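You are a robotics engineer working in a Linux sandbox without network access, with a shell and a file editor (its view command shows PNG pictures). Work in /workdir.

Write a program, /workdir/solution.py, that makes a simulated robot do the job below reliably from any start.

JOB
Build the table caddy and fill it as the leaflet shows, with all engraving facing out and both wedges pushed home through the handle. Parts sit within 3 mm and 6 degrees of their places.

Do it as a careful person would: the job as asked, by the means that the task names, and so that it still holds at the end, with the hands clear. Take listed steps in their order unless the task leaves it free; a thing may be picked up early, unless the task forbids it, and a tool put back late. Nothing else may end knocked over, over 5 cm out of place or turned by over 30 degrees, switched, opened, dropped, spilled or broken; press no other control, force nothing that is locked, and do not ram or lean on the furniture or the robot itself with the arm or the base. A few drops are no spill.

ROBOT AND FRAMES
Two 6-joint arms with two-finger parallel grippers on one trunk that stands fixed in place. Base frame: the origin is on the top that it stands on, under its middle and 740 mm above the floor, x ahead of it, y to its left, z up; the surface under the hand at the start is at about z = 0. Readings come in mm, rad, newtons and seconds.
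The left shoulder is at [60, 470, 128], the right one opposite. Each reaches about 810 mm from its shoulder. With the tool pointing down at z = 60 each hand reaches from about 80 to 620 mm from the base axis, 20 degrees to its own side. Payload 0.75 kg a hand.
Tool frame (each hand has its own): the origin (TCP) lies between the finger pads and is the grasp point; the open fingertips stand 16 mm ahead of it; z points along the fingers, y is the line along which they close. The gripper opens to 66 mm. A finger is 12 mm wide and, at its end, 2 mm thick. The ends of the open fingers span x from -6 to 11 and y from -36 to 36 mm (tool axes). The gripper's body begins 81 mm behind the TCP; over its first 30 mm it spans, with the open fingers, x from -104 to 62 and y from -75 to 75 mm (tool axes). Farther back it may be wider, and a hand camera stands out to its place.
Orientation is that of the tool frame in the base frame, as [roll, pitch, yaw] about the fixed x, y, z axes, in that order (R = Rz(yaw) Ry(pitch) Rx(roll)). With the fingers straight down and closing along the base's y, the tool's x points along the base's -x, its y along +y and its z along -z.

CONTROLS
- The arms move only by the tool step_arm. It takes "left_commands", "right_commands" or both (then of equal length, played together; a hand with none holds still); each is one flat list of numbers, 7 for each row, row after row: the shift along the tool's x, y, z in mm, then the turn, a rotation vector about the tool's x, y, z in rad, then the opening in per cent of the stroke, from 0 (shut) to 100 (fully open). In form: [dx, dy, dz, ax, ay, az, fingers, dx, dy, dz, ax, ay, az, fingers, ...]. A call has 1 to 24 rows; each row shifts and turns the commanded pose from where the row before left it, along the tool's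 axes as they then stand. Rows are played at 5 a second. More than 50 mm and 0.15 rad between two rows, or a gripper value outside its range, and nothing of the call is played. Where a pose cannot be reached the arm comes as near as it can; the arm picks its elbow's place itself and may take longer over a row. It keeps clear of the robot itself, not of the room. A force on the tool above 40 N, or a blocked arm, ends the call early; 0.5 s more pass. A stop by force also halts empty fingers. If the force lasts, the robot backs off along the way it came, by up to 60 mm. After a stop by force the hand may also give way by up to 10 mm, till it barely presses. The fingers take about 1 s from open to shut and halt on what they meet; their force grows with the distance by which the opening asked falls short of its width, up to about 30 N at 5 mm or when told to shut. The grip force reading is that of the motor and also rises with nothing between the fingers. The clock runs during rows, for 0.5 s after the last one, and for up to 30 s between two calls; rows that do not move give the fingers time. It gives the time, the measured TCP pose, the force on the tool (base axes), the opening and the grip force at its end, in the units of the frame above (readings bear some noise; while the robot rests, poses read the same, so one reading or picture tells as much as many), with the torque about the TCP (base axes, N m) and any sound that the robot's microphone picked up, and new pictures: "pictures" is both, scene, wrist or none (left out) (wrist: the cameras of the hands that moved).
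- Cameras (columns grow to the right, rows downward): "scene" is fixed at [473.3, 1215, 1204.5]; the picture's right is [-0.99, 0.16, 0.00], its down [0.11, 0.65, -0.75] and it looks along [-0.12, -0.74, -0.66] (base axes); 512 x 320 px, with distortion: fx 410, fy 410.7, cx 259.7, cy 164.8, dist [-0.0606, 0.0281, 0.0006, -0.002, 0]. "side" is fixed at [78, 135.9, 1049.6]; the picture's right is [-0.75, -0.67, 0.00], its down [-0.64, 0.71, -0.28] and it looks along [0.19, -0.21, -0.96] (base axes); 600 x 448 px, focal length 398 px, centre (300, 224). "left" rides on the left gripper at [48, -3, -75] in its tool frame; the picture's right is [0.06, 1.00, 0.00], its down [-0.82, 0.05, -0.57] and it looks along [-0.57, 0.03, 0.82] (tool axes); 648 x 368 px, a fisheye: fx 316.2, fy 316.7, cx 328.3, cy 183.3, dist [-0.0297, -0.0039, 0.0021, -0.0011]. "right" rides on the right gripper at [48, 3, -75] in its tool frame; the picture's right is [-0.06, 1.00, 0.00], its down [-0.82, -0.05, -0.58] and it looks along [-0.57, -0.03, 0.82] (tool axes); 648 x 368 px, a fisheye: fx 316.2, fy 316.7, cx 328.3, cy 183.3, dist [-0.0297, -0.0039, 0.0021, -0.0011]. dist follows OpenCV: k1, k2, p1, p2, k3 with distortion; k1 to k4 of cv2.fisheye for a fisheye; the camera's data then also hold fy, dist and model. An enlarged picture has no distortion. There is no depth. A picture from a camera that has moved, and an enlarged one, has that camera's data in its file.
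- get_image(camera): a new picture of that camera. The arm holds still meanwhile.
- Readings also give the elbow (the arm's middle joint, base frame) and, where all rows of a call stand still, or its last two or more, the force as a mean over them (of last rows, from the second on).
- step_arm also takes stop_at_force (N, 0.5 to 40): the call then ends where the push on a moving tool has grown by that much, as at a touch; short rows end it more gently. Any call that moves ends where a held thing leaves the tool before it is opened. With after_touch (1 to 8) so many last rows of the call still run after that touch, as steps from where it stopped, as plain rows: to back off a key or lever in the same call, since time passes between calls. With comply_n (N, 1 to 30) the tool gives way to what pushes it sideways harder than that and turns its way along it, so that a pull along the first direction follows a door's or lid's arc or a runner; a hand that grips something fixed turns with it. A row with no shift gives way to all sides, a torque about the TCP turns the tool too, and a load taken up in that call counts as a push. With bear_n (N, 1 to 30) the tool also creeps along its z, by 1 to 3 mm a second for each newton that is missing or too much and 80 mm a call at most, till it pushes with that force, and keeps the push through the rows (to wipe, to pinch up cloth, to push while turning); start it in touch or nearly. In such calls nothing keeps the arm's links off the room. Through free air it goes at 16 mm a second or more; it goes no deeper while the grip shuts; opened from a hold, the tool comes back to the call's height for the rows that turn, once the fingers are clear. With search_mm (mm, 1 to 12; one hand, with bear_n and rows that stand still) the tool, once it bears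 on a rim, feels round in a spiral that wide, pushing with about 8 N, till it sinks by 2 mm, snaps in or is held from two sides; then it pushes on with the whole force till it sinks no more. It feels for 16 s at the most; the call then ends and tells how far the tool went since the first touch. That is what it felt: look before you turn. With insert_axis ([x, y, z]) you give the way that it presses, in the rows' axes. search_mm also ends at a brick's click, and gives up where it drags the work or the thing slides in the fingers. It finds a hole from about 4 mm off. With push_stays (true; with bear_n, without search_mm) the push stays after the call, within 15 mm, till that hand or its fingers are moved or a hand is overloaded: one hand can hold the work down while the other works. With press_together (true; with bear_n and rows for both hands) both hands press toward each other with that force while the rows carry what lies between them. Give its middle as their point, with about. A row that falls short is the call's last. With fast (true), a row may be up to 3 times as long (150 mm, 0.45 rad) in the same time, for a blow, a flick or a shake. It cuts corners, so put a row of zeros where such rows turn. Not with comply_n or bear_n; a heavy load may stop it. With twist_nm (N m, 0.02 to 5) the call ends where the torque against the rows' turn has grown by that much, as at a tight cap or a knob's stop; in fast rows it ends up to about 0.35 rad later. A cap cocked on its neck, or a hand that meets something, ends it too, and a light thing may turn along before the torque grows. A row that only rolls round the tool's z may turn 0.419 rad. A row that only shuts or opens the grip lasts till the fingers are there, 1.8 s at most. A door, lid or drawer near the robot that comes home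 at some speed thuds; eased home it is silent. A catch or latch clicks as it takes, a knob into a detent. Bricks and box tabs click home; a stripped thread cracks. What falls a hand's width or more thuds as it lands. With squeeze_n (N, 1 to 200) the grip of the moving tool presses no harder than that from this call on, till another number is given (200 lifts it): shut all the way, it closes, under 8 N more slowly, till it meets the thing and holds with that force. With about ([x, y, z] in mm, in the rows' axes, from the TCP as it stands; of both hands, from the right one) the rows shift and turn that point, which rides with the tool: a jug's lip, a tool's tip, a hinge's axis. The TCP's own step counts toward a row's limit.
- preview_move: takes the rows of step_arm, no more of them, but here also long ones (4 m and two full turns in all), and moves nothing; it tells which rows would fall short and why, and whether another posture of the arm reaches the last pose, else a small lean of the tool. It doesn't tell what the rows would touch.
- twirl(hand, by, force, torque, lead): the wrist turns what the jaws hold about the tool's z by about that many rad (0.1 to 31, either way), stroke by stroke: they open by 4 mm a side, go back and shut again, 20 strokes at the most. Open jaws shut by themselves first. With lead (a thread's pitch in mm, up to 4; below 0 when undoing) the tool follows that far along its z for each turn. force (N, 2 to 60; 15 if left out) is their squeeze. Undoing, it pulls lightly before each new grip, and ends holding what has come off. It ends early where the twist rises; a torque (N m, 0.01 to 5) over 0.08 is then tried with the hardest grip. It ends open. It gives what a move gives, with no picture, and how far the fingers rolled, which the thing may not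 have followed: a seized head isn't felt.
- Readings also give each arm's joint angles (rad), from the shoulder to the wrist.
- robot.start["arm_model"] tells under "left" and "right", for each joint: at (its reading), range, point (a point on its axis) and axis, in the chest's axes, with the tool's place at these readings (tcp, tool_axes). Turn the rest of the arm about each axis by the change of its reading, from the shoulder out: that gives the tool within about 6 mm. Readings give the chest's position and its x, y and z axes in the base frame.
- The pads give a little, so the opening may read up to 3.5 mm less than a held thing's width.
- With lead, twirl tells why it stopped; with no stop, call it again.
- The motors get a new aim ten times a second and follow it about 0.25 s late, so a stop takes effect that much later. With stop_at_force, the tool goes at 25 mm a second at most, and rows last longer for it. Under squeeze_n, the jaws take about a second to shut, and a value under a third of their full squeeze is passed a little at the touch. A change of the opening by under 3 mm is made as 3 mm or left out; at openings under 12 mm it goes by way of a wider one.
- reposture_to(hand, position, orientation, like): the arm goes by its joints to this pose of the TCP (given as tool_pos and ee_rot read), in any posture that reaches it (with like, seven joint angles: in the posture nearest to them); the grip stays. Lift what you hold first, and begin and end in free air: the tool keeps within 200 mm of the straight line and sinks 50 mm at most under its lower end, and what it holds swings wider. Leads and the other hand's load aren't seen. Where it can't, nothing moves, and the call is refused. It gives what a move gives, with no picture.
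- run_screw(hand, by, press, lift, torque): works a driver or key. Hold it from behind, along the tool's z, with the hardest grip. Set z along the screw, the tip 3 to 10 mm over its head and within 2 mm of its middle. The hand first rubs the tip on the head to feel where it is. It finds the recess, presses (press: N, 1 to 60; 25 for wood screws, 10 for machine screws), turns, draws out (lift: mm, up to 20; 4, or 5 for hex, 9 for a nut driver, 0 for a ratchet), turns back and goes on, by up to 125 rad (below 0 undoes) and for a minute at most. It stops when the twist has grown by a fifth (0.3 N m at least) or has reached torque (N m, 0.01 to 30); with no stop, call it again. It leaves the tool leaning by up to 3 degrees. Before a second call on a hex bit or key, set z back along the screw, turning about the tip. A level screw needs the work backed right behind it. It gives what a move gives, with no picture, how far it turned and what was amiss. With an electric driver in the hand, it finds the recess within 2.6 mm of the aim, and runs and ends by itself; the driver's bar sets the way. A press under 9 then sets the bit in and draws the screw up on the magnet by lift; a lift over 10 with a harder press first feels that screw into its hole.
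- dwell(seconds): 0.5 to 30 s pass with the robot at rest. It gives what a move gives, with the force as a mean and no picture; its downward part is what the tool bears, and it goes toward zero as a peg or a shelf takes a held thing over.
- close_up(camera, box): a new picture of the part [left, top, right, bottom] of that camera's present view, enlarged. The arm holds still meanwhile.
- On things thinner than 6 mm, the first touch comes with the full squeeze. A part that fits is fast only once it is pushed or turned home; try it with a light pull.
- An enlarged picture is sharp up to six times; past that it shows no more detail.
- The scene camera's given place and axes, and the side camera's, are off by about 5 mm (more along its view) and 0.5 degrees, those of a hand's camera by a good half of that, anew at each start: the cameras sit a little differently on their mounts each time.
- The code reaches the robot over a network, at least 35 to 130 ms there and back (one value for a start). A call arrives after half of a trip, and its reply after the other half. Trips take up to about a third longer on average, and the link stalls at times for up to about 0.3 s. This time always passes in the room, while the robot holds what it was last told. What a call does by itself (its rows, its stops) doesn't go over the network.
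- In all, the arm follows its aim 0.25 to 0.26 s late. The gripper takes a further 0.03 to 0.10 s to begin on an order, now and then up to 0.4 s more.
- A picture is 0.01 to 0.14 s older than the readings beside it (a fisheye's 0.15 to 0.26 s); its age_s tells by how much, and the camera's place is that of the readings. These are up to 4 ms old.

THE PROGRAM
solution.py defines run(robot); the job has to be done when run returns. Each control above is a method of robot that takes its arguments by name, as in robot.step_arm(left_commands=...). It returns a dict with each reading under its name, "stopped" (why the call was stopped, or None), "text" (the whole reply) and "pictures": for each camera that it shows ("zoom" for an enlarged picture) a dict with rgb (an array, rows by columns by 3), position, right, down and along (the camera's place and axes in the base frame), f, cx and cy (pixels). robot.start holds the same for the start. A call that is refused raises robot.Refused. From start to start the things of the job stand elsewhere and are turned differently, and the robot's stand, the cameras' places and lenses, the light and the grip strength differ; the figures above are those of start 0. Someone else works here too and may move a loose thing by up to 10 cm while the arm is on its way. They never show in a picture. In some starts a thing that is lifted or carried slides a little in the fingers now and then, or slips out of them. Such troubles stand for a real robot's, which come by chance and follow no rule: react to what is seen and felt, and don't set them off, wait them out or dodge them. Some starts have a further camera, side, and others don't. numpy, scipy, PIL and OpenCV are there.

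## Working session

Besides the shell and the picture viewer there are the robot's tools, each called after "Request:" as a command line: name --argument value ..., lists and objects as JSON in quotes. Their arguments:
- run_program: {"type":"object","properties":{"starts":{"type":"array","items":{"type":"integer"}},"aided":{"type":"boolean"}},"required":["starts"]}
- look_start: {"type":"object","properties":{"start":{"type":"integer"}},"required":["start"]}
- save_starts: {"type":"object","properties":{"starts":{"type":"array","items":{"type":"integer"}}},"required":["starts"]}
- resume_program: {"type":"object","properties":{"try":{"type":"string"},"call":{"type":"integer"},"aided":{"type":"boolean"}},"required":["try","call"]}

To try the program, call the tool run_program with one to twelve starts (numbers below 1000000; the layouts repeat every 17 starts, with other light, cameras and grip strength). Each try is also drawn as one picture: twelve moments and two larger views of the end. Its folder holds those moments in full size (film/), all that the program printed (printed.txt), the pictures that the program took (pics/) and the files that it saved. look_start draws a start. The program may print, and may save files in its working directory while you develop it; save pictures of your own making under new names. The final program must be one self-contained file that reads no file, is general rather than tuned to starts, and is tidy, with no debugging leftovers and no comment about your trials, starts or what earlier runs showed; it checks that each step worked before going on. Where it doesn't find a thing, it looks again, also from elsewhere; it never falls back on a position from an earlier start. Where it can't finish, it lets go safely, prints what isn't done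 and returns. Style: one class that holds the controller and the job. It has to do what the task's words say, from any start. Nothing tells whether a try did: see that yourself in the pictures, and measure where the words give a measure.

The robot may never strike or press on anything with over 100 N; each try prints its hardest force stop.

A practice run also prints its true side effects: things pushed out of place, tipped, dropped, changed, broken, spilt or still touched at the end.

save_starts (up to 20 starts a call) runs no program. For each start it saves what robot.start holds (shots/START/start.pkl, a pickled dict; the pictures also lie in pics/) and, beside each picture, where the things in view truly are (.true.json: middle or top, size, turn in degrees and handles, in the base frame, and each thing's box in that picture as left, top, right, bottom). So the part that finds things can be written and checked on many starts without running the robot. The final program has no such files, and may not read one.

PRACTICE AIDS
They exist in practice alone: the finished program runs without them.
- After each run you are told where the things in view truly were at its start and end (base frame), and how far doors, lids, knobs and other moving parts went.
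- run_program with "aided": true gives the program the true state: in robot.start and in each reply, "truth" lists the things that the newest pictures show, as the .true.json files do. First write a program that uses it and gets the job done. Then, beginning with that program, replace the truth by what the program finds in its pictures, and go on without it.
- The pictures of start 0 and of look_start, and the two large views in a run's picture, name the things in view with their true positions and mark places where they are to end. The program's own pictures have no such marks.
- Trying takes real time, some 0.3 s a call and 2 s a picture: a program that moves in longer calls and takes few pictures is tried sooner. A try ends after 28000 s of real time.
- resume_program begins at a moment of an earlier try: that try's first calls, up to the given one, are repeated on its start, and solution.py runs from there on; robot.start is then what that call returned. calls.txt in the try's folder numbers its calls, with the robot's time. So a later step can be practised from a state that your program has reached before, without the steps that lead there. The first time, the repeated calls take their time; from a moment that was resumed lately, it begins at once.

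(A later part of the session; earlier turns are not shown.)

```bash
cd /workdir && F=' fit \|   run\|miss \|watch\|scan \|realign\|MARK\|CHECK base\|ORIENT'; grep -v "$F" runs/055_start87/log.txt | awk -F'[][]' '$2>1527 && $2<1760' | grep -v "GRASP.* 1 0.0s\|truth" | cut -c1-200; echo; grep -v "watch\|realign" runs/055_start89/log.txt | awk -F'[][]' '$2>1325 && $2<1372' | cut -c1-260
```

```text
[1528] NOTE DROP far long wall 0.69 [222.  19. 185.  91.   1.  -1.]
[1528] NOTE dropped | RuntimeError step set_in set_in travel play
[1565] FALLEN far long wall 0.51 [271.  35.  85.] n [-0.29 -0.89 -0.35] x [ 0.94 -0.33  0.04] 4 3.4s
[1578] INK far long wall 209 0.0
[1578] CHECK far long wall 35 True [272.5  34.7  85.2] n [-0.29 -0.89 -0.35]
[1581] INK far long wall 210 0.0
[1581] CHECK far long wall 0 True [272.   34.6  84.8] n [-0.28 -0.89 -0.35]
[1585] INK far long wall 211 0.0
[1585] CHECK far long wall -35 True [272.1  34.2  84.6] n [-0.28 -0.89 -0.35]
[1589] GRASP none left far long wall 0 0.0s
[1589] GRASP none left far long wall 18 0.0s
[1589] GRASP none left far long wall 18 0.0s
[1589] GRASP none left far long wall 18 0.0s
[1589] GRASP none right far long wall 0 0.0s
[1589] GRASP none left far long wall 0 0.0s
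[1589] GRASP left far long wall 10.1 w 50.0 at [80. 25. -0.] skew [0. 0. 0.] q [ -38.   31.   98.  -85.   62. -143.] z [-0.29 -0.89 -0.35] 0.1s
[1589] GRASP right far long wall 10.8 w 5.6 at [61. 34.  0.] skew [0. 0. 0.] q [61. 25. 79.  0. 55. 79.] z [ 0.17  0.31 -0.93] 0.1s
[1593] approach right far long wall [327.  11. 101.] z [ 0.17  0.31 -0.93] y [0.29 0.89 0.35]
[1609] SEIZED right far long wall opening 4.4
[1611] NOTE the far long wall has no room for a good grasp | RuntimeError step rescue rescue rescue
[1658] FALLEN far long wall 1.01 [ 453. -421.   29.] n [0.17 0.99 0.02] x [-0.99  0.17 -0.01] 2 2.1s
[1665] INK far long wall 217 0.0
[1665] CHECK far long wall 35 True [ 452.5 -421.6   28.1] n [0.17 0.98 0.01]
[1671] INK far long wall 218 0.052
[1671] CHECK far long wall 0 True [ 453.4 -420.9   27.9] n [0.17 0.99 0.  ]
[1678] INK far long wall 219 0.432
[1678] CHECK far long wall -35 True [ 454.2 -421.    27.4] n [ 0.17  0.99 -0.  ]
[1685] GRASP none left far long wall 0 0.0s
[1685] GRASP none left far long wall 18 0.0s
[1685] GRASP none left far long wall 18 0.0s
[1685] GRASP none left far long wall 18 0.0s
[1685] GRASP none right far long wall 0 0.0s
[1685] GRASP none left far long wall 0 0.0s
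[1685] GRASP none left far long wall 2312 0.5s
[1685] GRASP right far long wall 11.8 w 5.6 at [-3. 34.  0.] skew [0. 0. 0.] q [  7.  16. 103.  -0.  61.  17.] z [ 0. -0. -1.] 0.0s
[1690] approach right far long wall [ 457. -421.   40.] z [ 0. -0. -1.] y [ 0.17  0.99 -0.  ]
[1704] SEIZED right far long wall opening 4.4
[1705] NOTE the far long wall has no room for a good grasp | RuntimeError step rescue rescue rescue
[1756] FALLEN far long wall 0.71 [ 355. -406.   26.] n [ 0.67 -0.74 -0.07] x [0.74 0.67 0.03] 3 2.7s

[1326] NOTE DROP far long wall 1.0 [226. -39.  76.  91.   1.  -7.]
[1326] NOTE dropped | RuntimeError step set_in set_in travel play
[1326] MARK trouble694 call 694
[1336] fit 233 left rough {'far long wall': (0.79, 178), 'base': (0.95, 55), 'handle': (0.99, 138), 'first end wall': (0.19, 33), 'second end wall': (1.0, 60)} 0.27s
[1336] fit 233 left rough {'far long wall': (0.78, 180), 'base': (0.95, 56), 'handle': (0.99, 138), 'first end wall': (0.6, 33), 'second end wall': (1.0, 60)} 0.16s
[1336] fit 233 left rough {'far long wall': (0.78, 179), 'base': (0.95, 55), 'handle': (0.99, 138), 'second end wall': (1.0, 60)} 0.12s
[1336] INK far long wall 233 0.028
[1336] CHECK far long wall 30 True [222.9 -44.   43.1] n [-0.24 -0.97 -0.06]
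[1341] fit 234 right rough {'base': (0.95, 265), 'handle': (0.8, 180), 'first end wall': (0.11, 85), 'second end wall': (0.97, 78), 'far long wall': (0.07, 146), 'near long wall': (0.5, 46)} 0.35s
[1341] fit 234 right rough {'base': (0.95, 265), 'handle': (0.8, 180), 'first end wall': (0.11, 85), 'second end wall': (0.97, 78), 'far long wall': (0.08, 146), 'near long wall': (0.5, 46)} 0.21s
[1341] fit 234 right rough {'base': (0.95, 264), 'handle': (0.8, 180), 'first end wall': (0.47, 83), 'second end wall': (0.97, 78), 'far long wall': (0.07, 146), 'near long wall': (0.5, 46)} 0.18s
[1341] fit 234 right rough {'base': (0.95, 265), 'handle': (0.79, 180), 'first end wall': (0.11, 85), 'second end wall': (0.97, 78), 'far long wall': (0.07, 146), 'near long wall': (0.57, 46)} 0.22s
[1341] fit 234 right rough {'base': (0.95, 265), 'handle': (0.8, 180), 'first end wall': (0.11, 86), 'second end wall': (0.97, 78), 'near long wall': (0.5, 46)} 0.19s
[1341] fit 234 right rough {'base': (0.95, 265), 'handle': (0.8, 180), 'second end wall': (0.97, 78), 'near long wall': (0.5, 46)} 0.13s
[1341] fit 234 right rough {'base': (0.95, 265), 'handle': (0.8, 180), 'second end wall': (0.97, 78)} 0.10s
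[1347] fit 235 right rough {'base': (0.97, 310), 'handle': (0.92, 209), 'first end wall': (0.15, 99), 'second end wall': (0.94, 90), 'far long wall': (0.14, 186), 'near long wall': (1.0, 16)} 0.36s
[1347] fit 235 right rough {'base': (0.98, 310), 'handle': (0.92, 209), 'first end wall': (0.15, 99), 'second end wall': (0.95, 92), 'far long wall': (0.15, 186), 'near long wall': (1.0, 16)} 0.23s
[1347] fit 235 right rough {'base': (0.98, 310), 'handle': (0.92, 211), 'first end wall': (0.92, 108), 'second end wall': (0.95, 91), 'far long wall': (0.12, 187), 'near long wall': (1.0, 16)} 0.21s
[1347] fit 235 right rough {'base': (0.98, 312), 'handle': (0.92, 211), 'first end wall': (0.92, 108), 'second end wall': (0.95, 91), 'near long wall': (1.0, 16)} 0.18s
[1347] far long wall vs place [-0.1 11.5 -0.8  3.2 -6.4  5.2]
[1347] NOTE not home far long wall
[1359] fit 236 left rough {'base': (0.96, 145), 'handle': (0.97, 124), 'first end wall': (0.87, 77), 'second end wall': (0.85, 104), 'far long wall': (0.77, 167), 'near long wall': (0.89, 146)} 0.31s
[1359] fit 236 left rough {'base': (0.96, 145), 'handle': (0.97, 124), 'first end wall': (0.85, 76), 'second end wall': (0.85, 105), 'far long wall': (0.79, 168), 'near long wall': (0.89, 146)} 0.20s
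[1359] CHECK base 0 True [232.   11.8   5.8] n [ 0. -0.  1.]
[1359] GRASP left far long wall 5.8 w 5.6 at [ 0. 38.  0.] skew [0. 0. 0.] q [-72.  47.  46.  -2.  93. -58.] z [-0.06  0.08 -1.  ] 0.1s
[1359] approach left far long wall [220. -44.  61.] z [-0.06  0.08 -1.  ] y [0.24 0.97 0.06]
[1364] fit 237 left rough {'far long wall': (0.17, 110), 'base': (0.9, 80), 'handle': (1.0, 32), 'first end wall': (0.88, 60)} 0.25s
[1364] fit 237 left rough {'far long wall': (0.22, 110), 'base': (0.89, 78), 'handle': (1.0, 32), 'first end wall': (0.88, 60)} 0.13s
[1364] fit 237 left rough {'base': (0.89, 80), 'handle': (1.0, 32), 'first end wall': (0.88, 60)} 0.12s
[1364] NOTE the far long wall isn't where it was | RuntimeError step seize seize close_on approach approach look
[1364] MARK trouble711 call 711
[1371] fit 238 left rough {'far long wall': (0.8, 180), 'base': (0.97, 57), 'handle': (0.98, 144), 'first end wall': (0.56, 32), 'second end wall': (0.99, 60)} 0.31s
[1371] fit 238 left rough {'far long wall': (0.8, 179), 'base': (0.97, 57), 'handle': (0.98, 144), 'first end wall': (0.55, 31), 'second end wall': (0.99, 61)} 0.20s
[1371] INK far long wall 238 0.024
[1371] CHECK far long wall 30 True [220.8 -43.2  44.4] n [-0.23 -0.97 -0.06]
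```

```bash
cd /workdir && wc -l src/*.py && cat src/h_job.py src/z_run.py
```

```text
   247 src/a_geometry.py
   299 src/b2_models.py
   114 src/b_shapes.py
   187 src/c_pictures.py
   268 src/d_estimate.py
   280 src/e_motion.py
   387 src/f_handling.py
   279 src/g_finding.py
   219 src/h_job.py
     3 src/z_run.py
  2283 total
    # ------------------------------------------------------------ the job

    def loose_condiments(self):
        return [name for name in CONDIMENTS if self.things[name].parent is None]

    def in_the_way(self, parts, margin):
        """The loose condiments that stand near some (pose, solids) pairs."""
        planes = np.vstack([placed(*part) for part in parts])
        return [name for name in self.loose_condiments() if distances(planes, self.outline(name)).min() < margin]

    def free_spots(self, name):
        """Places on the table to stand a condiment, away from the work, the roomiest first."""
        spots = lattice(range(160, 560, 20), range(-560, -200, 20), [6])
        far = np.linalg.norm((spots - SHOULDER[HANDLING[name].hand])[:, :2], axis=1)
        room = np.minimum(distances(gather(self.scene([name])).planes, spots), 100)
        for T in (SITE, self.where("base")):
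            room = np.minimum(room, np.linalg.norm(spots - T[:3, 3], axis=1) - 190)
        room -= np.abs(far - 380) / 12
        return [shift(*spot[:2]) for spot in spots[np.argsort(-room)[:40:8]]]

    def fetch(self, name, goals, depth=0):
        """Takes a thing in a grasp that suits one of some goals, after making room for that. Gives the goal, if any."""
        how = HANDLING[name]
        for goal in goals:
            task = how.hand, name, how.grasps, self.where(name), goal
            score, grasp, twin = self.choose_grasp(*task)
            others = [other for other in self.loose_condiments() if other != name]
            if score < 5 and others and depth < 2:
                best, ideal, _ = self.choose_grasp(*task, others)
                if ideal and (best > max(score + 2, 0) or not grasp):
                    T = self.where(name) @ ideal.pose
                    ways = [T, shift(z=38) @ T, T @ shift(z=-ideal.clear - 25)]
                    for other in self.in_the_way([part for way in ways for part in gripper(way, STROKE)], 10):
                        if other != name:
                            self.put_aside(other, depth + 1)
                    score, grasp, twin = self.choose_grasp(*task)
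            if grasp:
                self.pick(how.hand, name, grasp, twin)
                return goal
        return None

    def persist(self, name, step):
        """Finds a thing and does a step with it until that has worked, and clears up after each mishap."""
        trouble = None
        while self.tries[name] < 12:
            self.tries[name] += 1
            try:
                if trouble:
                    self.recover()
                self.locate(name)
                if step():
                    return
            except self.troubles as error:
                trouble = error
        raise RuntimeError(trouble or f"the {name} isn't in its place")

    def put_aside(self, name, depth=0):
        """Stands a condiment where it is out of the way."""
        def step():
            spots = self.free_spots(name)
            spot = self.fetch(name, spots, depth)
            if spot is None:
                self.rescue(name, spots[0])
            self.set_down(name, spots[0] if spot is None else spot)
            return self.check(name, 0)

        self.persist(name, step)

    def rack_plaque(self):
        """Stands the plaque in a slot that has come free, since it is in the way of the hand that takes the wedges."""
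        def step():
            if self.fetch("plaque", [self.where("racks") @ SPARE_SLOT]) is None:
                self.rescue("plaque", self.where("racks") @ SPARE_SLOT)
            self.travel("left", self.tool_for("plaque", shift(z=60) @ self.seat("plaque") @ shift(y=WALL)))
            self.inspect("right", "plaque")
            self.set_down("plaque", SPARE_SLOT, "racks")
            return True

        self.persist("plaque", step)

    def lose(self, name):
        """Takes a thing that has left the fingers to be in a rest that it was close over, or else to have fallen."""
        way = HANDLING[name].gates[0].level / 2 * HANDLING[name].back
        if span(self.relative(name, "base"), ON_BASE[name] @ shift(*way)) < np.linalg.norm(way) + 40:
            self.put(name, ON_BASE[name] @ shift(*way / 2), spread(*np.abs(way) * 0.7 + 1, 2, 2, 2), "base")
        elif span(self.where(name), shift(z=20) @ self.source) < 40:
            self.suppose(name, self.source)
        else:
            self.forget(name, self.where(name))

    def recover(self):
        """Frees both hands. What is still held goes back to a rest, and what has fallen has to be found again."""
        for hand in HANDS:
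            for name in self.carried(hand):
                if not self.holds(hand):
                    self.lose(name)
        for hand in HANDS:
            if self.opening[hand] == 0 and not self.carried(hand):
                self.realign(hand)
                self.let_go(hand)
            elif self.room(hand) < MARGIN / 2:
                self.realign(hand)
                self.slide(hand, self.where(hand) @ shift(z=-30), 6)
        for name in self.carried("left") + self.carried("right"):
            self.put_back(name)

    def put_back(self, name):
        """Stands a held thing on the table or in its rack. If it is held awkwardly, it is laid down where there is room."""
        hand = self.things[name].parent
        self.park(OTHER[hand])
        self.lift_clear(hand)
        body, scene = self.body(hand), self.obstacles(hand)
        if name in CONDIMENTS:
            spots = [spot @ spin for spot in self.free_spots(name) for spin in HANDLING[name].twins]
            rooms = [min(self.room_at(hand, self.tool_for(name, shift(z=20) @ T), body, scene), 15) for T in spots]
            if max(rooms) > 10:
                return self.set_down(name, spots[np.argmax(rooms)])
        if name in IN_RACK and any(self.grasp[hand] is grasp for grasp in HANDLING[name].grasps):
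            return self.set_down(name, SPARE_SLOT if name == "plaque" else IN_RACK[name], "racks")
        spots = lattice(range(150, 520, 40), range(-450, 250, 40), [body.points[:, 2].max() + 40])
        above = max((shift(*spot) @ turn("z", self.random.uniform(-180, 180)) @ DOWN for spot in spots),
                    key=lambda T: self.room_at(hand, shift(z=-15) @ T, body, scene) - abs(T[1, 3]) / 100)
        self.travel(hand, above)
        self.ease(hand, shift(z=-42) @ above)
        self.forget(name, self.where(name))
        self.let_go(hand)

    def base_way(self):
        """Poses along which the base can slide and turn to its site, one way round or the other."""
        start, planes = self.where("base"), gather(self.scene(["base", *CONDIMENTS])).planes
        angle = (heading(SITE[:3, 0]) - heading(start[:3, 0]) + 90) % 180 - 90
        shares, ways = np.linspace(0, 1, 13), []
        for k in range(150):
            bulge, pace = self.random.normal(size=3) * [k / 3, k / 3, 0], np.exp(self.random.normal() * k / 150)
            total = angle - np.copysign(180, angle) * (k % 2) * (abs(angle) > 70)
            way = [shift(*s * (SITE - start)[:3, 3] + 4 * s * (1 - s) * bulge) @ start @ turn("z", total * s ** pace)
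                   for s in shares]
            rubs = [max(12 - distances(planes, apply(T, BASE.points[::3])).min(), 0) for T in way]
            ways.append((sum(rubs) + k / 30, k, way))
        return min(ways)[2]

    def slide_base(self):
        """Slides the base to where both arms reach all of it, and tells whether it is there."""
        if abs(gap(self.where("base"), SITE)[5]) > np.pi / 2:
            self.put("base", self.where("base") @ turn("z", 180), spread(0.5, 0.5, 0.3, 0.1, 0.1, 0.2))
        way, hand = self.base_way(), HANDLING["base"].hand
        scene = self.obstacles(hand, ["base", *CONDIMENTS], False)
        rooms = [min(self.room_at(hand, T @ grasp.pose @ shift(z=-back), empty_gripper(grasp.opening), scene)
                     for T in way for back in (8, 34)) for grasp in BASE_GRASPS]
        grasp = BASE_GRASPS[np.argmax(rooms)]
        swept = [part for T in way for part in [(T, BASE.solids), *gripper(T @ grasp.pose, STROKE)]]
        for name in self.in_the_way(swept + [(SITE, [WORK_SPACE])], 20):
            self.put_aside(name)
        if span(self.where("base"), SITE) < 18:
            return True
        if max(rooms) < 0:
            raise RuntimeError("no room to slide the base")
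        self.park(OTHER[hand])
        self.close_on(hand, "base", grasp)
        hold = self.relative(hand, "base")
        self.slide(hand, shift(z=4) @ self.where(hand), 4)
        self.play(hand, [arm_frames(hand, self.trimmed(hand, shift(z=4) @ T @ hold))[-1] for T in way[1:]], 2)
        self.play(hand, [blend(self.aim[hand], shift(z=3) @ self.read[hand], 0.7)], 1)
        T = self.where(hand) @ inv(hold)
        self.suppose("base", shift(*T[:2, 3], SITE[2, 3]) @ turn("z", heading(T[:3, 0])))
        self.let_go(hand)
        return False

    def at_home(self, name):
        """Looks at a part that has been let go, and tells whether it sits in its place."""
        seen = self.inspect(OTHER[HANDLING[name].hand], name)
        T, back = ON_BASE[name], HANDLING[name].back
        error = inv(T) @ self.relative(name, "base")
        feet = apply(error, HANDLING[name].feet) - HANDLING[name].feet
        up = Z if name in (*CONDIMENTS, "deck") else Y
        return (seen and (feet @ back).max() < (4 if name in CONDIMENTS else 1.8) and np.abs(feet).max() < 4.5
                and up @ error[:3, :3] @ up > np.cos(8 * DEG))

    def install(self, name):
        """Brings a part to its place in the caddy."""
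        how = HANDLING[name]

        def step():
            entered = self.things[name].parent == "base" and span(self.relative(name, "base"), ON_BASE[name]) < 140
            if entered and self.at_home(name):
                return True
            self.locate("base")
            _, grasp, twin = self.choose_grasp(how.hand, name, how.grasps if entered else [], self.where(name), None)
            if grasp:
                self.park(OTHER[how.hand])
                self.seize(how.hand, name, grasp, twin)
            elif self.fetch(name, [self.seat(name)]) is None:
                if name in CONDIMENTS:
                    self.put_aside(name)
                    return False
                self.rescue(name, self.seat(name))
            self.set_in(name, bool(grasp))
            return self.at_home(name)

        self.persist(name, step)

    def do_job(self):
        """Builds and fills the caddy in the leaflet's order."""
        left = list(ORDER)
        try:
            self.survey()
            self.persist("base", self.slide_base)
            while left:
                if left[0] == WEDGES[0]:
                    self.rack_plaque()
                self.install(left[0])
                del left[0]
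        except self.troubles as trouble:
            print(f"Stopped, since {trouble}. Not in place: {', '.join(left)}.")
        for step in (self.recover, lambda: self.park("left"), lambda: self.park("right")):
            try:
                step()
            except self.troubles as trouble:
                print(f"The hands aren't clear, since {trouble}.")

def run(robot):
    CaddyJob(robot).do_job()
```

```bash
cd /workdir && cat src/f_handling.py
```

```text
    # ------------------------------------------------------------ handling

    def near(self, name):
        """A thing, and the flat parts around it whose edges help to place it."""
        middle = self.where(name)[:3, 3]
        return [name] + [other for other, thing in self.things.items() if thing.shape and thing.shape.flat
                         and np.linalg.norm(self.where(other)[:3, 3] - middle) < 200]

    def choose_grasp(self, hand, name, choices, here, goal, ignore=()):
        """The grasp, and the twin turn of the thing at its goal, that leave the most room at both ends.

        Either end may be None. Grasps like those that have just failed cost more. Gives the room less the cost,
        the grasp and the twin.
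        """
        how, scene, known = HANDLING[name], self.obstacles(hand, [name, *ignore], False), {}

        def room(T, grasp, leaving):
            key = (leaving, grasp.brush, *T.round(1).ravel())
            if key not in known:
                rise = 25 + how.gates[0].level if leaving else 38
                opening = min(grasp.width + 10, grasp.opening) if leaving else grasp.opening
                known[key] = 12
                for width, way in [(opening, shift(z=rise * share) @ T) for share in (0, 1, 0.5)] + [
                        (opening if leaving else STROKE, T @ shift(z=-grasp.clear - 25))]:
                    if known[key] > 2:
                        found = self.room_at(hand, way, empty_gripper(width), scene)
                        known[key] = min(known[key], found + grasp.brush)
                q = arm_joints(hand, shift(z=rise) @ T)
                known[key] -= 0.1 * q[5] ** 2 + 30 * max(0.6 - q[2], 0)
            return known[key]

        best = (-np.inf, None, None)
        for grasp in sorted(choices, key=lambda grasp: grasp.cost):
            if 12 - grasp.cost <= best[0]:
                break
            first = 12 if here is None else room(here @ grasp.pose, grasp, False)
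            cost = grasp.cost + 2 * sum(here is not None and span(T, here @ grasp.pose) < 45 for T in self.snags)
            for twin in how.twins if first > 2 else ():
                last = 12 if goal is None else room(goal @ inv(twin) @ grasp.pose, grasp, True)
                score = 0.9 * min(first, last) + 0.1 * max(first, last) - cost if last > 2 else -np.inf
                if score > best[0]:
                    best = (score, grasp, twin)
        return best

    def approach(self, hand, name, grasp):
        """Comes to a thing along the fingers, looking on the way."""
        self.grasp[hand], tolerance = grasp, min(0.15 * (grasp.opening - grasp.width), 1.5)

        def look():
            self.unsettle(name, 0.1)
            self.look(hand, self.near(name), self.outline(name), True)
            if name in self.missing:
                raise RuntimeError(f"the {name} isn't where it was")

        def hover():
            goal = self.where(name) @ grasp.pose
            return goal @ shift(z=-grasp.clear), -16 * goal[:3, 2], [(0, 0, TIP)]

        self.snags.append(self.where(name) @ grasp.pose)
        self.travel(hand, self.snags[-1] @ shift(z=-grasp.clear - 25), 3)
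        look()
        self.grip(hand, grasp.opening)
        for _ in range(3):
            self.settle(hand, *hover(), tolerance)
            look()
            if self.miss(hand, *hover()) < 1.5 * tolerance:
                break
        self.slide(hand, self.where(name) @ grasp.pose @ shift(z=grasp.press), 8, 1)

    def close_on(self, hand, name, grasp):
        self.approach(hand, name, grasp)
        self.grip(hand, 0, squeeze_n=grasp.squeeze)
        if not self.holds(hand):
            self.let_go(hand)
            raise RuntimeError(f"the fingers missed the {name}")
        self.snags.clear()

    def holds(self, hand):
        grasp = self.grasp[hand]
        return -4 < self.reply[hand + "_opening"] - grasp.width < 2.5 + span(grasp.pose, grasp.held) / 10

    def let_go(self, hand):
        """Opens the fingers and draws them back."""
        grasp = self.grasp[hand]
        self.grip(hand, min(grasp.opening, grasp.width + 10))
        self.adrift.add(hand)
        self.play(hand, [self.aim[hand] @ shift(z=-share * (grasp.clear + 28)) for share in np.arange(1, 7) / 6])
        self.open_wide(hand)

    def seize(self, hand, name, grasp, twin):
        """Shuts the fingers on a thing, which goes along with them from then on."""
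        self.close_on(hand, name, grasp)
        self.source = self.where(name) @ twin
        off = gap(self.where(name) @ grasp.pose, self.where(hand)) * [1, 0, 1, 0, 1, 0]
        self.put(name, inv(grasp.held @ screw(off)) @ twin, np.zeros(6), hand)
        self.loosen(name, spread(0.3, 0.4, 0.3, 0.7, 0.3, 0.7), self.where(hand) @ shift(z=TIP - 5))
        self.unsettle(name, 0.5)

    def pick(self, hand, name, grasp, twin):
        """Lifts a thing out of its rest."""
        self.park(OTHER[hand])
        self.seize(hand, name, grasp, twin)
        self.slide(hand, shift(z=38) @ self.where(hand), 8)

    def meeting(self, name, choices):
        """One of some grasps, and a pose in the air for a held thing at which the other hand can take it so."""
        giver = self.things[name].parent
        taker, found, flat = OTHER[giver], [], SHAPES[name].flat
        body, held, scene = self.body(giver), self.relative(giver, name), self.obstacles(giver, other_arm=False)
        turns = Rotation.from_quat(self.random.normal(size=(4000 if flat else 20000, 4))).as_matrix()
        turns = turns if flat else turns[turns[:, 2, 2] > 0.7]
        for R, grasp in zip(turns, itertools.cycle(choices)):
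            T = pose(R, self.random.uniform((220, -120, 220), (400, 120, 340))) @ shift(*-SHAPES[name].middle)
            joints = [self.reach(hand, T @ tool) for hand, tool in (
                (giver, held), (taker, grasp.pose), (taker, grasp.pose @ shift(z=-grasp.clear - 35)))]
            if all(q is not None for q in joints):
                ease = min(np.min(joints - JOINT_LOW), np.min(JOINT_HIGH - joints), 0.5)
                found.append((grasp.cost / 20 - ease, len(found), grasp, T, joints))
        for _, _, grasp, T, joints in sorted(found):
            arm = gather(links(giver, joints[0]))
            both_arms = Record(planes=np.vstack([scene.planes, arm.planes]), points=scene.points)
            if self.clearance(giver, joints[0], body, scene) > 35 and all(
                    self.clearance(taker, q, empty_gripper(STROKE), both_arms) > 35 for q in joints[1:]):
                return grasp, T
        raise RuntimeError(f"the hands can't pass the {name}")

    def hand_over(self, name, choices, goal=None):
        """Passes a held thing to the other hand, which takes it in one of some grasps."""
        giver = self.things[name].parent
        taker, (grasp, T) = OTHER[giver], self.meeting(name, passable(choices, [self.grasp[giver]]))
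        twin = np.eye(4) if goal is None else self.choose_grasp(taker, name, [grasp], None, goal)[2]
        self.lift_clear(giver)
        self.travel(giver, self.tool_for(name, T), 3)
        self.unsettle(name)
        self.look(giver, [name], self.outline(name), True)
        way = T[:3, 3] - SHOULDER[taker] - 500 * Z
        along = T[:3, 2] * (T[:3, 2] @ way)
        sight = unit(along if SHAPES[name].flat else way - along)
        if self.watch(taker, self.outline(name), heading(sight), min(np.arccos(-sight[2]) / DEG, 75), 240, 0, [name]):
            self.look(taker, [name], self.outline(name), True)
        self.seize(taker, name, grasp, twin)
        self.unsettle(name, 0.5)
        self.let_go(giver)
        self.park(giver)

    def ways_out(self, name):
        """Shifts along the table that leave a thing more room, without running it into others. The best are first."""
        planes, points, ways = gather(self.scene([name])).planes, self.outline(name) + 3 * Z, []
        points = points[self.random.choice(len(points), 120)]
        for bearing in range(0, 360, 5):
            moves = np.arange(0, 124, 4)[:, None] * turn("z", bearing)[:3, 0]
            rooms = distances(planes, (moves[:, None] + points).reshape(-1, 3)).reshape(len(moves), -1)
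            ends, sunk = points.mean(0) + moves, np.mean(rooms < 0, axis=1)
            gains = (np.minimum(rooms.min(1), 40) + np.minimum(distances(planes, ends + 100 * Z), 110) / 2
                     - 150 * np.cumsum(np.maximum(sunk - sunk[0], 0)) - np.linalg.norm(moves, axis=1) / 8
                     - np.abs(ends[:, :2] - np.clip(ends[:, :2], (130, -520), (520, 330))).sum(1))
            ways += [(gain, move) for gain, move in zip(gains[8::4], moves[8::4]) if gain > gains[0] - 15]
        return [move for _, move in sorted(ways, key=lambda way: -way[0])[:80]]

    def drag(self, name):
        """Presses the fingertips on a fallen thing, and draws it to where it has more room."""
        here, scenes = self.where(name), {hand: self.obstacles(hand, [name], False) for hand in HANDS}

        def free(hand, press, moves):
            return all(self.room_at(hand, shift(*move) @ here @ press.pose, empty_gripper(press.opening),
                                    scenes[hand]) > 2.5 for move in moves)

        choices = [(hand, press) for press in presses(SHAPES[name], here, self.random) for hand in HANDS
                   if (here @ press.pose)[2, 2] < -0.5 and free(hand, press, np.outer([0, -35], (here @ press.pose)[:3, 2]))]
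        for move, (hand, press) in itertools.product(self.ways_out(name), choices[:60]):
            if free(hand, press, np.outer([1, 0.5, 0.75, 0.25], move)):
                self.park(OTHER[hand])
                self.approach(hand, name, press)
                start = self.aim[hand]
                self.suppose(name, shift(*move) @ self.where(name))
                self.play(hand, [shift(*move * max(share, 0)) @ start for share in np.linspace(-0.2, 1, 22)], 1, bear_n=4)
                self.let_go(hand)
                return True
        return False

    def make_room(self, name):
        """Clears the condiments that stand around a fallen thing, or else drags it. Failing that, doubts its place."""
        here = self.where(name)
        others = [other for other in self.in_the_way([(here, SHAPES[name].solids)], 60)
                  if other != name and self.where(other)[2, 2] > 0.9]
        for other in others:
            self.put_aside(other)
        if not (others or self.drag(name)):
            self.doubted = [apply(here, SHAPES[name].middle)]
            self.forget(name, here)

    def rescue(self, name, goal):
        """Takes a fallen thing as best it can, and passes it on till it is held as its goal asks."""
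        how, here = HANDLING[name], self.where(name)

        def option(hand, choices, cost):
            pinches = [grasp for grasp in choices if grasp.width == THICK] * 8
            skewed = [askew(grasp, self.random.uniform(-0.8, 0.8, 3) * [1, 0, 0.5]) for grasp in pinches]
            score, grasp, _ = self.choose_grasp(hand, name, [*choices, *skewed, *map(bolder, choices)], here, None)
            return score - cost, hand, grasp

        _, best, _ = self.choose_grasp(how.hand, name, how.grasps, None, goal)
        finals = [grasp for grasp in how.grasps if best and grasp.cost == best.cost
                  and self.choose_grasp(how.hand, name, [grasp], None, goal)[1]]
        helps = passable(how.rescues, finals)
        middles = [grasp for grasp in helps if not grasp.press]
        _, hand, grasp = max(option(OTHER[how.hand], helps, 0), option(how.hand, passable(how.rescues, middles), 3))
        if grasp:
            self.pick(hand, name, grasp, np.eye(4))
            if hand == how.hand:
                self.hand_over(name, middles)
            return self.hand_over(name, finals, goal)
        _, hand, grasp = max(option(hand, how.rescues, 0) for hand in HANDS)
        if grasp:
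            self.pick(hand, name, grasp, np.eye(4))
        else:
            self.make_room(name)
        raise RuntimeError(f"the {name} has no room for a good grasp")

    def tool_for(self, name, T):
        """The tool pose that puts a held thing at T."""
        return T @ inv(self.relative(name, self.things[name].parent))

    def seat(self, name):
        """Where a part belongs, going by the part that guides it in."""
        host = HANDLING[name].host
        return self.where(host) @ inv(ON_BASE[host]) @ ON_BASE[name]

    def offset(self, name, T):
        """How far a thing's feet lie from where they would with the thing at T."""
        return apply(self.where(name), HANDLING[name].feet) - apply(T, HANDLING[name].feet)

    def focus(self, name):
        return np.vstack([apply(self.where("base"), corners(-106, 106, -66, 66, 0, WALL)), self.outline(name)])

    def observe(self, hand, name, rough=False):
        """Looks at a part and the caddy together. Tells whether the picture shows both."""
        for loose in (name, "base"):
            self.unsettle(loose, 0.05)
        if self.things[name].parent == OTHER[hand]:
            self.look(OTHER[hand], self.near("base") + [name], self.focus(name), rough)
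        seen = self.look(hand, self.near("base") + [name], self.focus(name), rough)
        return name in seen and len(seen) > 1

    def inspect(self, hand, name):
        """Looks at a part and the caddy from the views that suit it."""
        seen = False
        for bearing, tilt in HANDLING[name].views:
            points = np.vstack([apply(T, HANDLING[name].feet) for T in (self.where(name), self.seat(name))])
            points = np.vstack([points + step for step in corners(-15, 15, -15, 15, 10, 25)])
            if self.watch(hand, points, bearing, tilt, 320, ignore=[name, "base"]):
                seen |= self.observe(hand, name, not seen)
        return seen

    def enter(self, name, seat, gate, side, aside, look):
        """Gets a held thing into an opening, with the corner on one side leading.

        A tab has next to no play along its slot. So the plate is tilted till one corner leads, that corner is
        dipped in, and the plate is slid to the slot's end, where it drops.
        """
        hand, how = self.things[name].parent, HANDLING[name]
        low = gate.corner * [side, 1, 1]
        lean = shift(-side * gate.inset) @ shift(*low) @ turn("z", -side * gate.tilt) @ shift(*-low)
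        onward, up, across = (seat(0)[:3, :3] @ axis for axis in (side * X, how.back, Z))

        def advanced(T, depth):
            if up[2] < 0.9:
                return shift(*-depth * up) @ T
            return self.dipped(hand, T, apply(self.relative(name, hand), low), depth)

        def hover():
            entry = self.tool_for(name, shift(*0.3 * aside) @ seat(gate.level - 1) @ lean)
            above = advanced(entry, -4)
            foot, points = (apply(self.relative(name, hand), p) for p in (low, how.feet))
            return above, 18 * unit(apply(above, foot) - apply(entry, foot)) + 7 * aside, points

        def lead(axis):
            return (apply(self.where(name), low) - apply(seat(gate.level), low)) @ axis

        def dip(depth):
            self.play(hand, [advanced(self.aim[hand], depth * share) for share in (0.4, 0.7, 1)], 1)

        for _ in range(3):
            self.settle(hand, *hover(), 0.65, 6)
            look()
            if self.miss(hand, *hover()) < 0.85:
                break
        for _ in range(3):
            if lead(up) + gate.depth > 0.6:
                dip(lead(up) + gate.depth)
        for _ in range(6):
            if gate.tilt and side and lead(up) > -gate.drop and lead(onward) < gate.play:
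                step = 3 * onward - np.clip(0.7 * lead(across), -1.5, 1.5) * across
                self.play(hand, [shift(*step * share) @ self.aim[hand] for share in (0.5, 1)])
        if lead(up) > -gate.drop:
            dip(5)
        look(True)
        return lead(up) < -np.clip(gate.depth + 0.4, 1.8, 3)

    def short_of(self, name, T):
        """How much further in a thing has to go to be at T."""
        return (self.offset(name, T) @ T[:3, :3] @ HANDLING[name].back).max()

    def sink(self, name, seat, level, look):
        """Moves on a thing that has entered its opening, and tells whether it got to a level."""
        for push in (1, 3):
            free = self.ease(self.things[name].parent, self.tool_for(name, seat(level - push)))
            look(True)
            if not free or self.short_of(name, seat(level)) < (2.5 if level else 1.5):
                break
        off = self.offset(name, seat(level)) @ seat(level)[:3, :3]
        return self.short_of(name, seat(level)) < 4.5 and np.abs(np.cross(off, HANDLING[name].back)).max() < 7

    def lower(self, name, place, gates, aside, look, stray=0.0):
        """Brings a held thing through its openings to its place, and tells whether it got there."""
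        hand, back = self.things[name].parent, HANDLING[name].back

        def seat(level):
            return place() @ shift(*level * back)

        def passes(gate, side, end):
            off = shift(*np.cross(back, self.random.normal(size=3)) * stray)
            levels = [gate.level - 6] * (gate.level > end + 12) + [end]
            return (self.enter(name, lambda level: seat(level) @ off, gate, side, aside, look)
                    and all(self.sink(name, seat, level, look) for level in levels))

        inner = 1 if place()[:3, 0] @ (SHOULDER[hand] - place()[:3, 3]) > 0 else -1
        return all(any(passes(gate, inner * side, end) for side in gate.sides)
                   for gate, end in zip(gates, [below.level + 8 for below in gates[1:]] + [0]))

    def set_in(self, name, entered=False):
        """Puts a held part into the caddy. If it won't go, it is drawn out, seen afresh, and aimed a little off.

        A part that has entered already is set straight and moved on from there.
        """
        hand, how = self.things[name].parent, HANDLING[name]
        aside = self.seat(name)[:3, :3] @ how.aside

        def look(touched=False):
            for loose in (name, "base") if touched else ():
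                self.unsettle(loose, 0.35)
            self.observe(OTHER[hand], name, touched)

        def seat(level):
            return self.seat(name) @ shift(*level * how.back)

        def above():
            return self.tool_for(name, shift(*15 * aside * (how.gates[0].level < WALL)) @ seat(how.gates[0].level + 25))

        if not entered:
            self.travel(hand, above())
        for stray in (None,) * entered + (0, 0.4, 0.8):
            if not self.inspect(OTHER[hand], name):
                raise RuntimeError(f"the {name} isn't seen over the caddy")
            if (all(self.sink(name, seat, level, look) for level in (self.short_of(name, seat(0)), 0)) if stray is None
                    else self.lower(name, lambda: self.seat(name), how.gates, aside, look, stray)):
                return self.leave(name, "base")
            self.slide(hand, above(), 6)
            self.unsettle(name, 0.5)
            self.unsettle("base", 0.5)
        raise RuntimeError(f"the {name} doesn't go in")

    def leave(self, name, parent):
        """Lets go of a thing where it now rests."""
        hand = self.things[name].parent
        self.put(name, self.relative(name, parent), np.zeros(6), parent)
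        self.unsettle(name)
        self.let_go(hand)

    def set_down(self, name, T, parent=None):
        """Stands a held thing on the table or in a rack, at a pose in that frame."""
        hand = self.things[name].parent

        def place():
            return self.where(parent) @ T if parent else T

        for stray in (0, 1, 1.5):
            self.travel(hand, self.tool_for(name, shift(z=40) @ place()))
            self.unsettle(name, 0.5)
            self.look(hand, self.near(name), self.outline(name), True)
            if self.lower(name, place, [gate(16, sides=(0, 0))], np.zeros(3), lambda *_: None, stray):
                doubt = spread(2, 0.5, 0.6, 1.5, 0.3, 0.3) if parent else spread(2, 2, 0.3, 0.1, 0.1, 0)
                self.put(name, T, doubt, parent)
                return self.let_go(hand)
            self.slide(hand, shift(z=25) @ self.where(hand), 6)
        raise RuntimeError(f"the {name} can't be set down")
```

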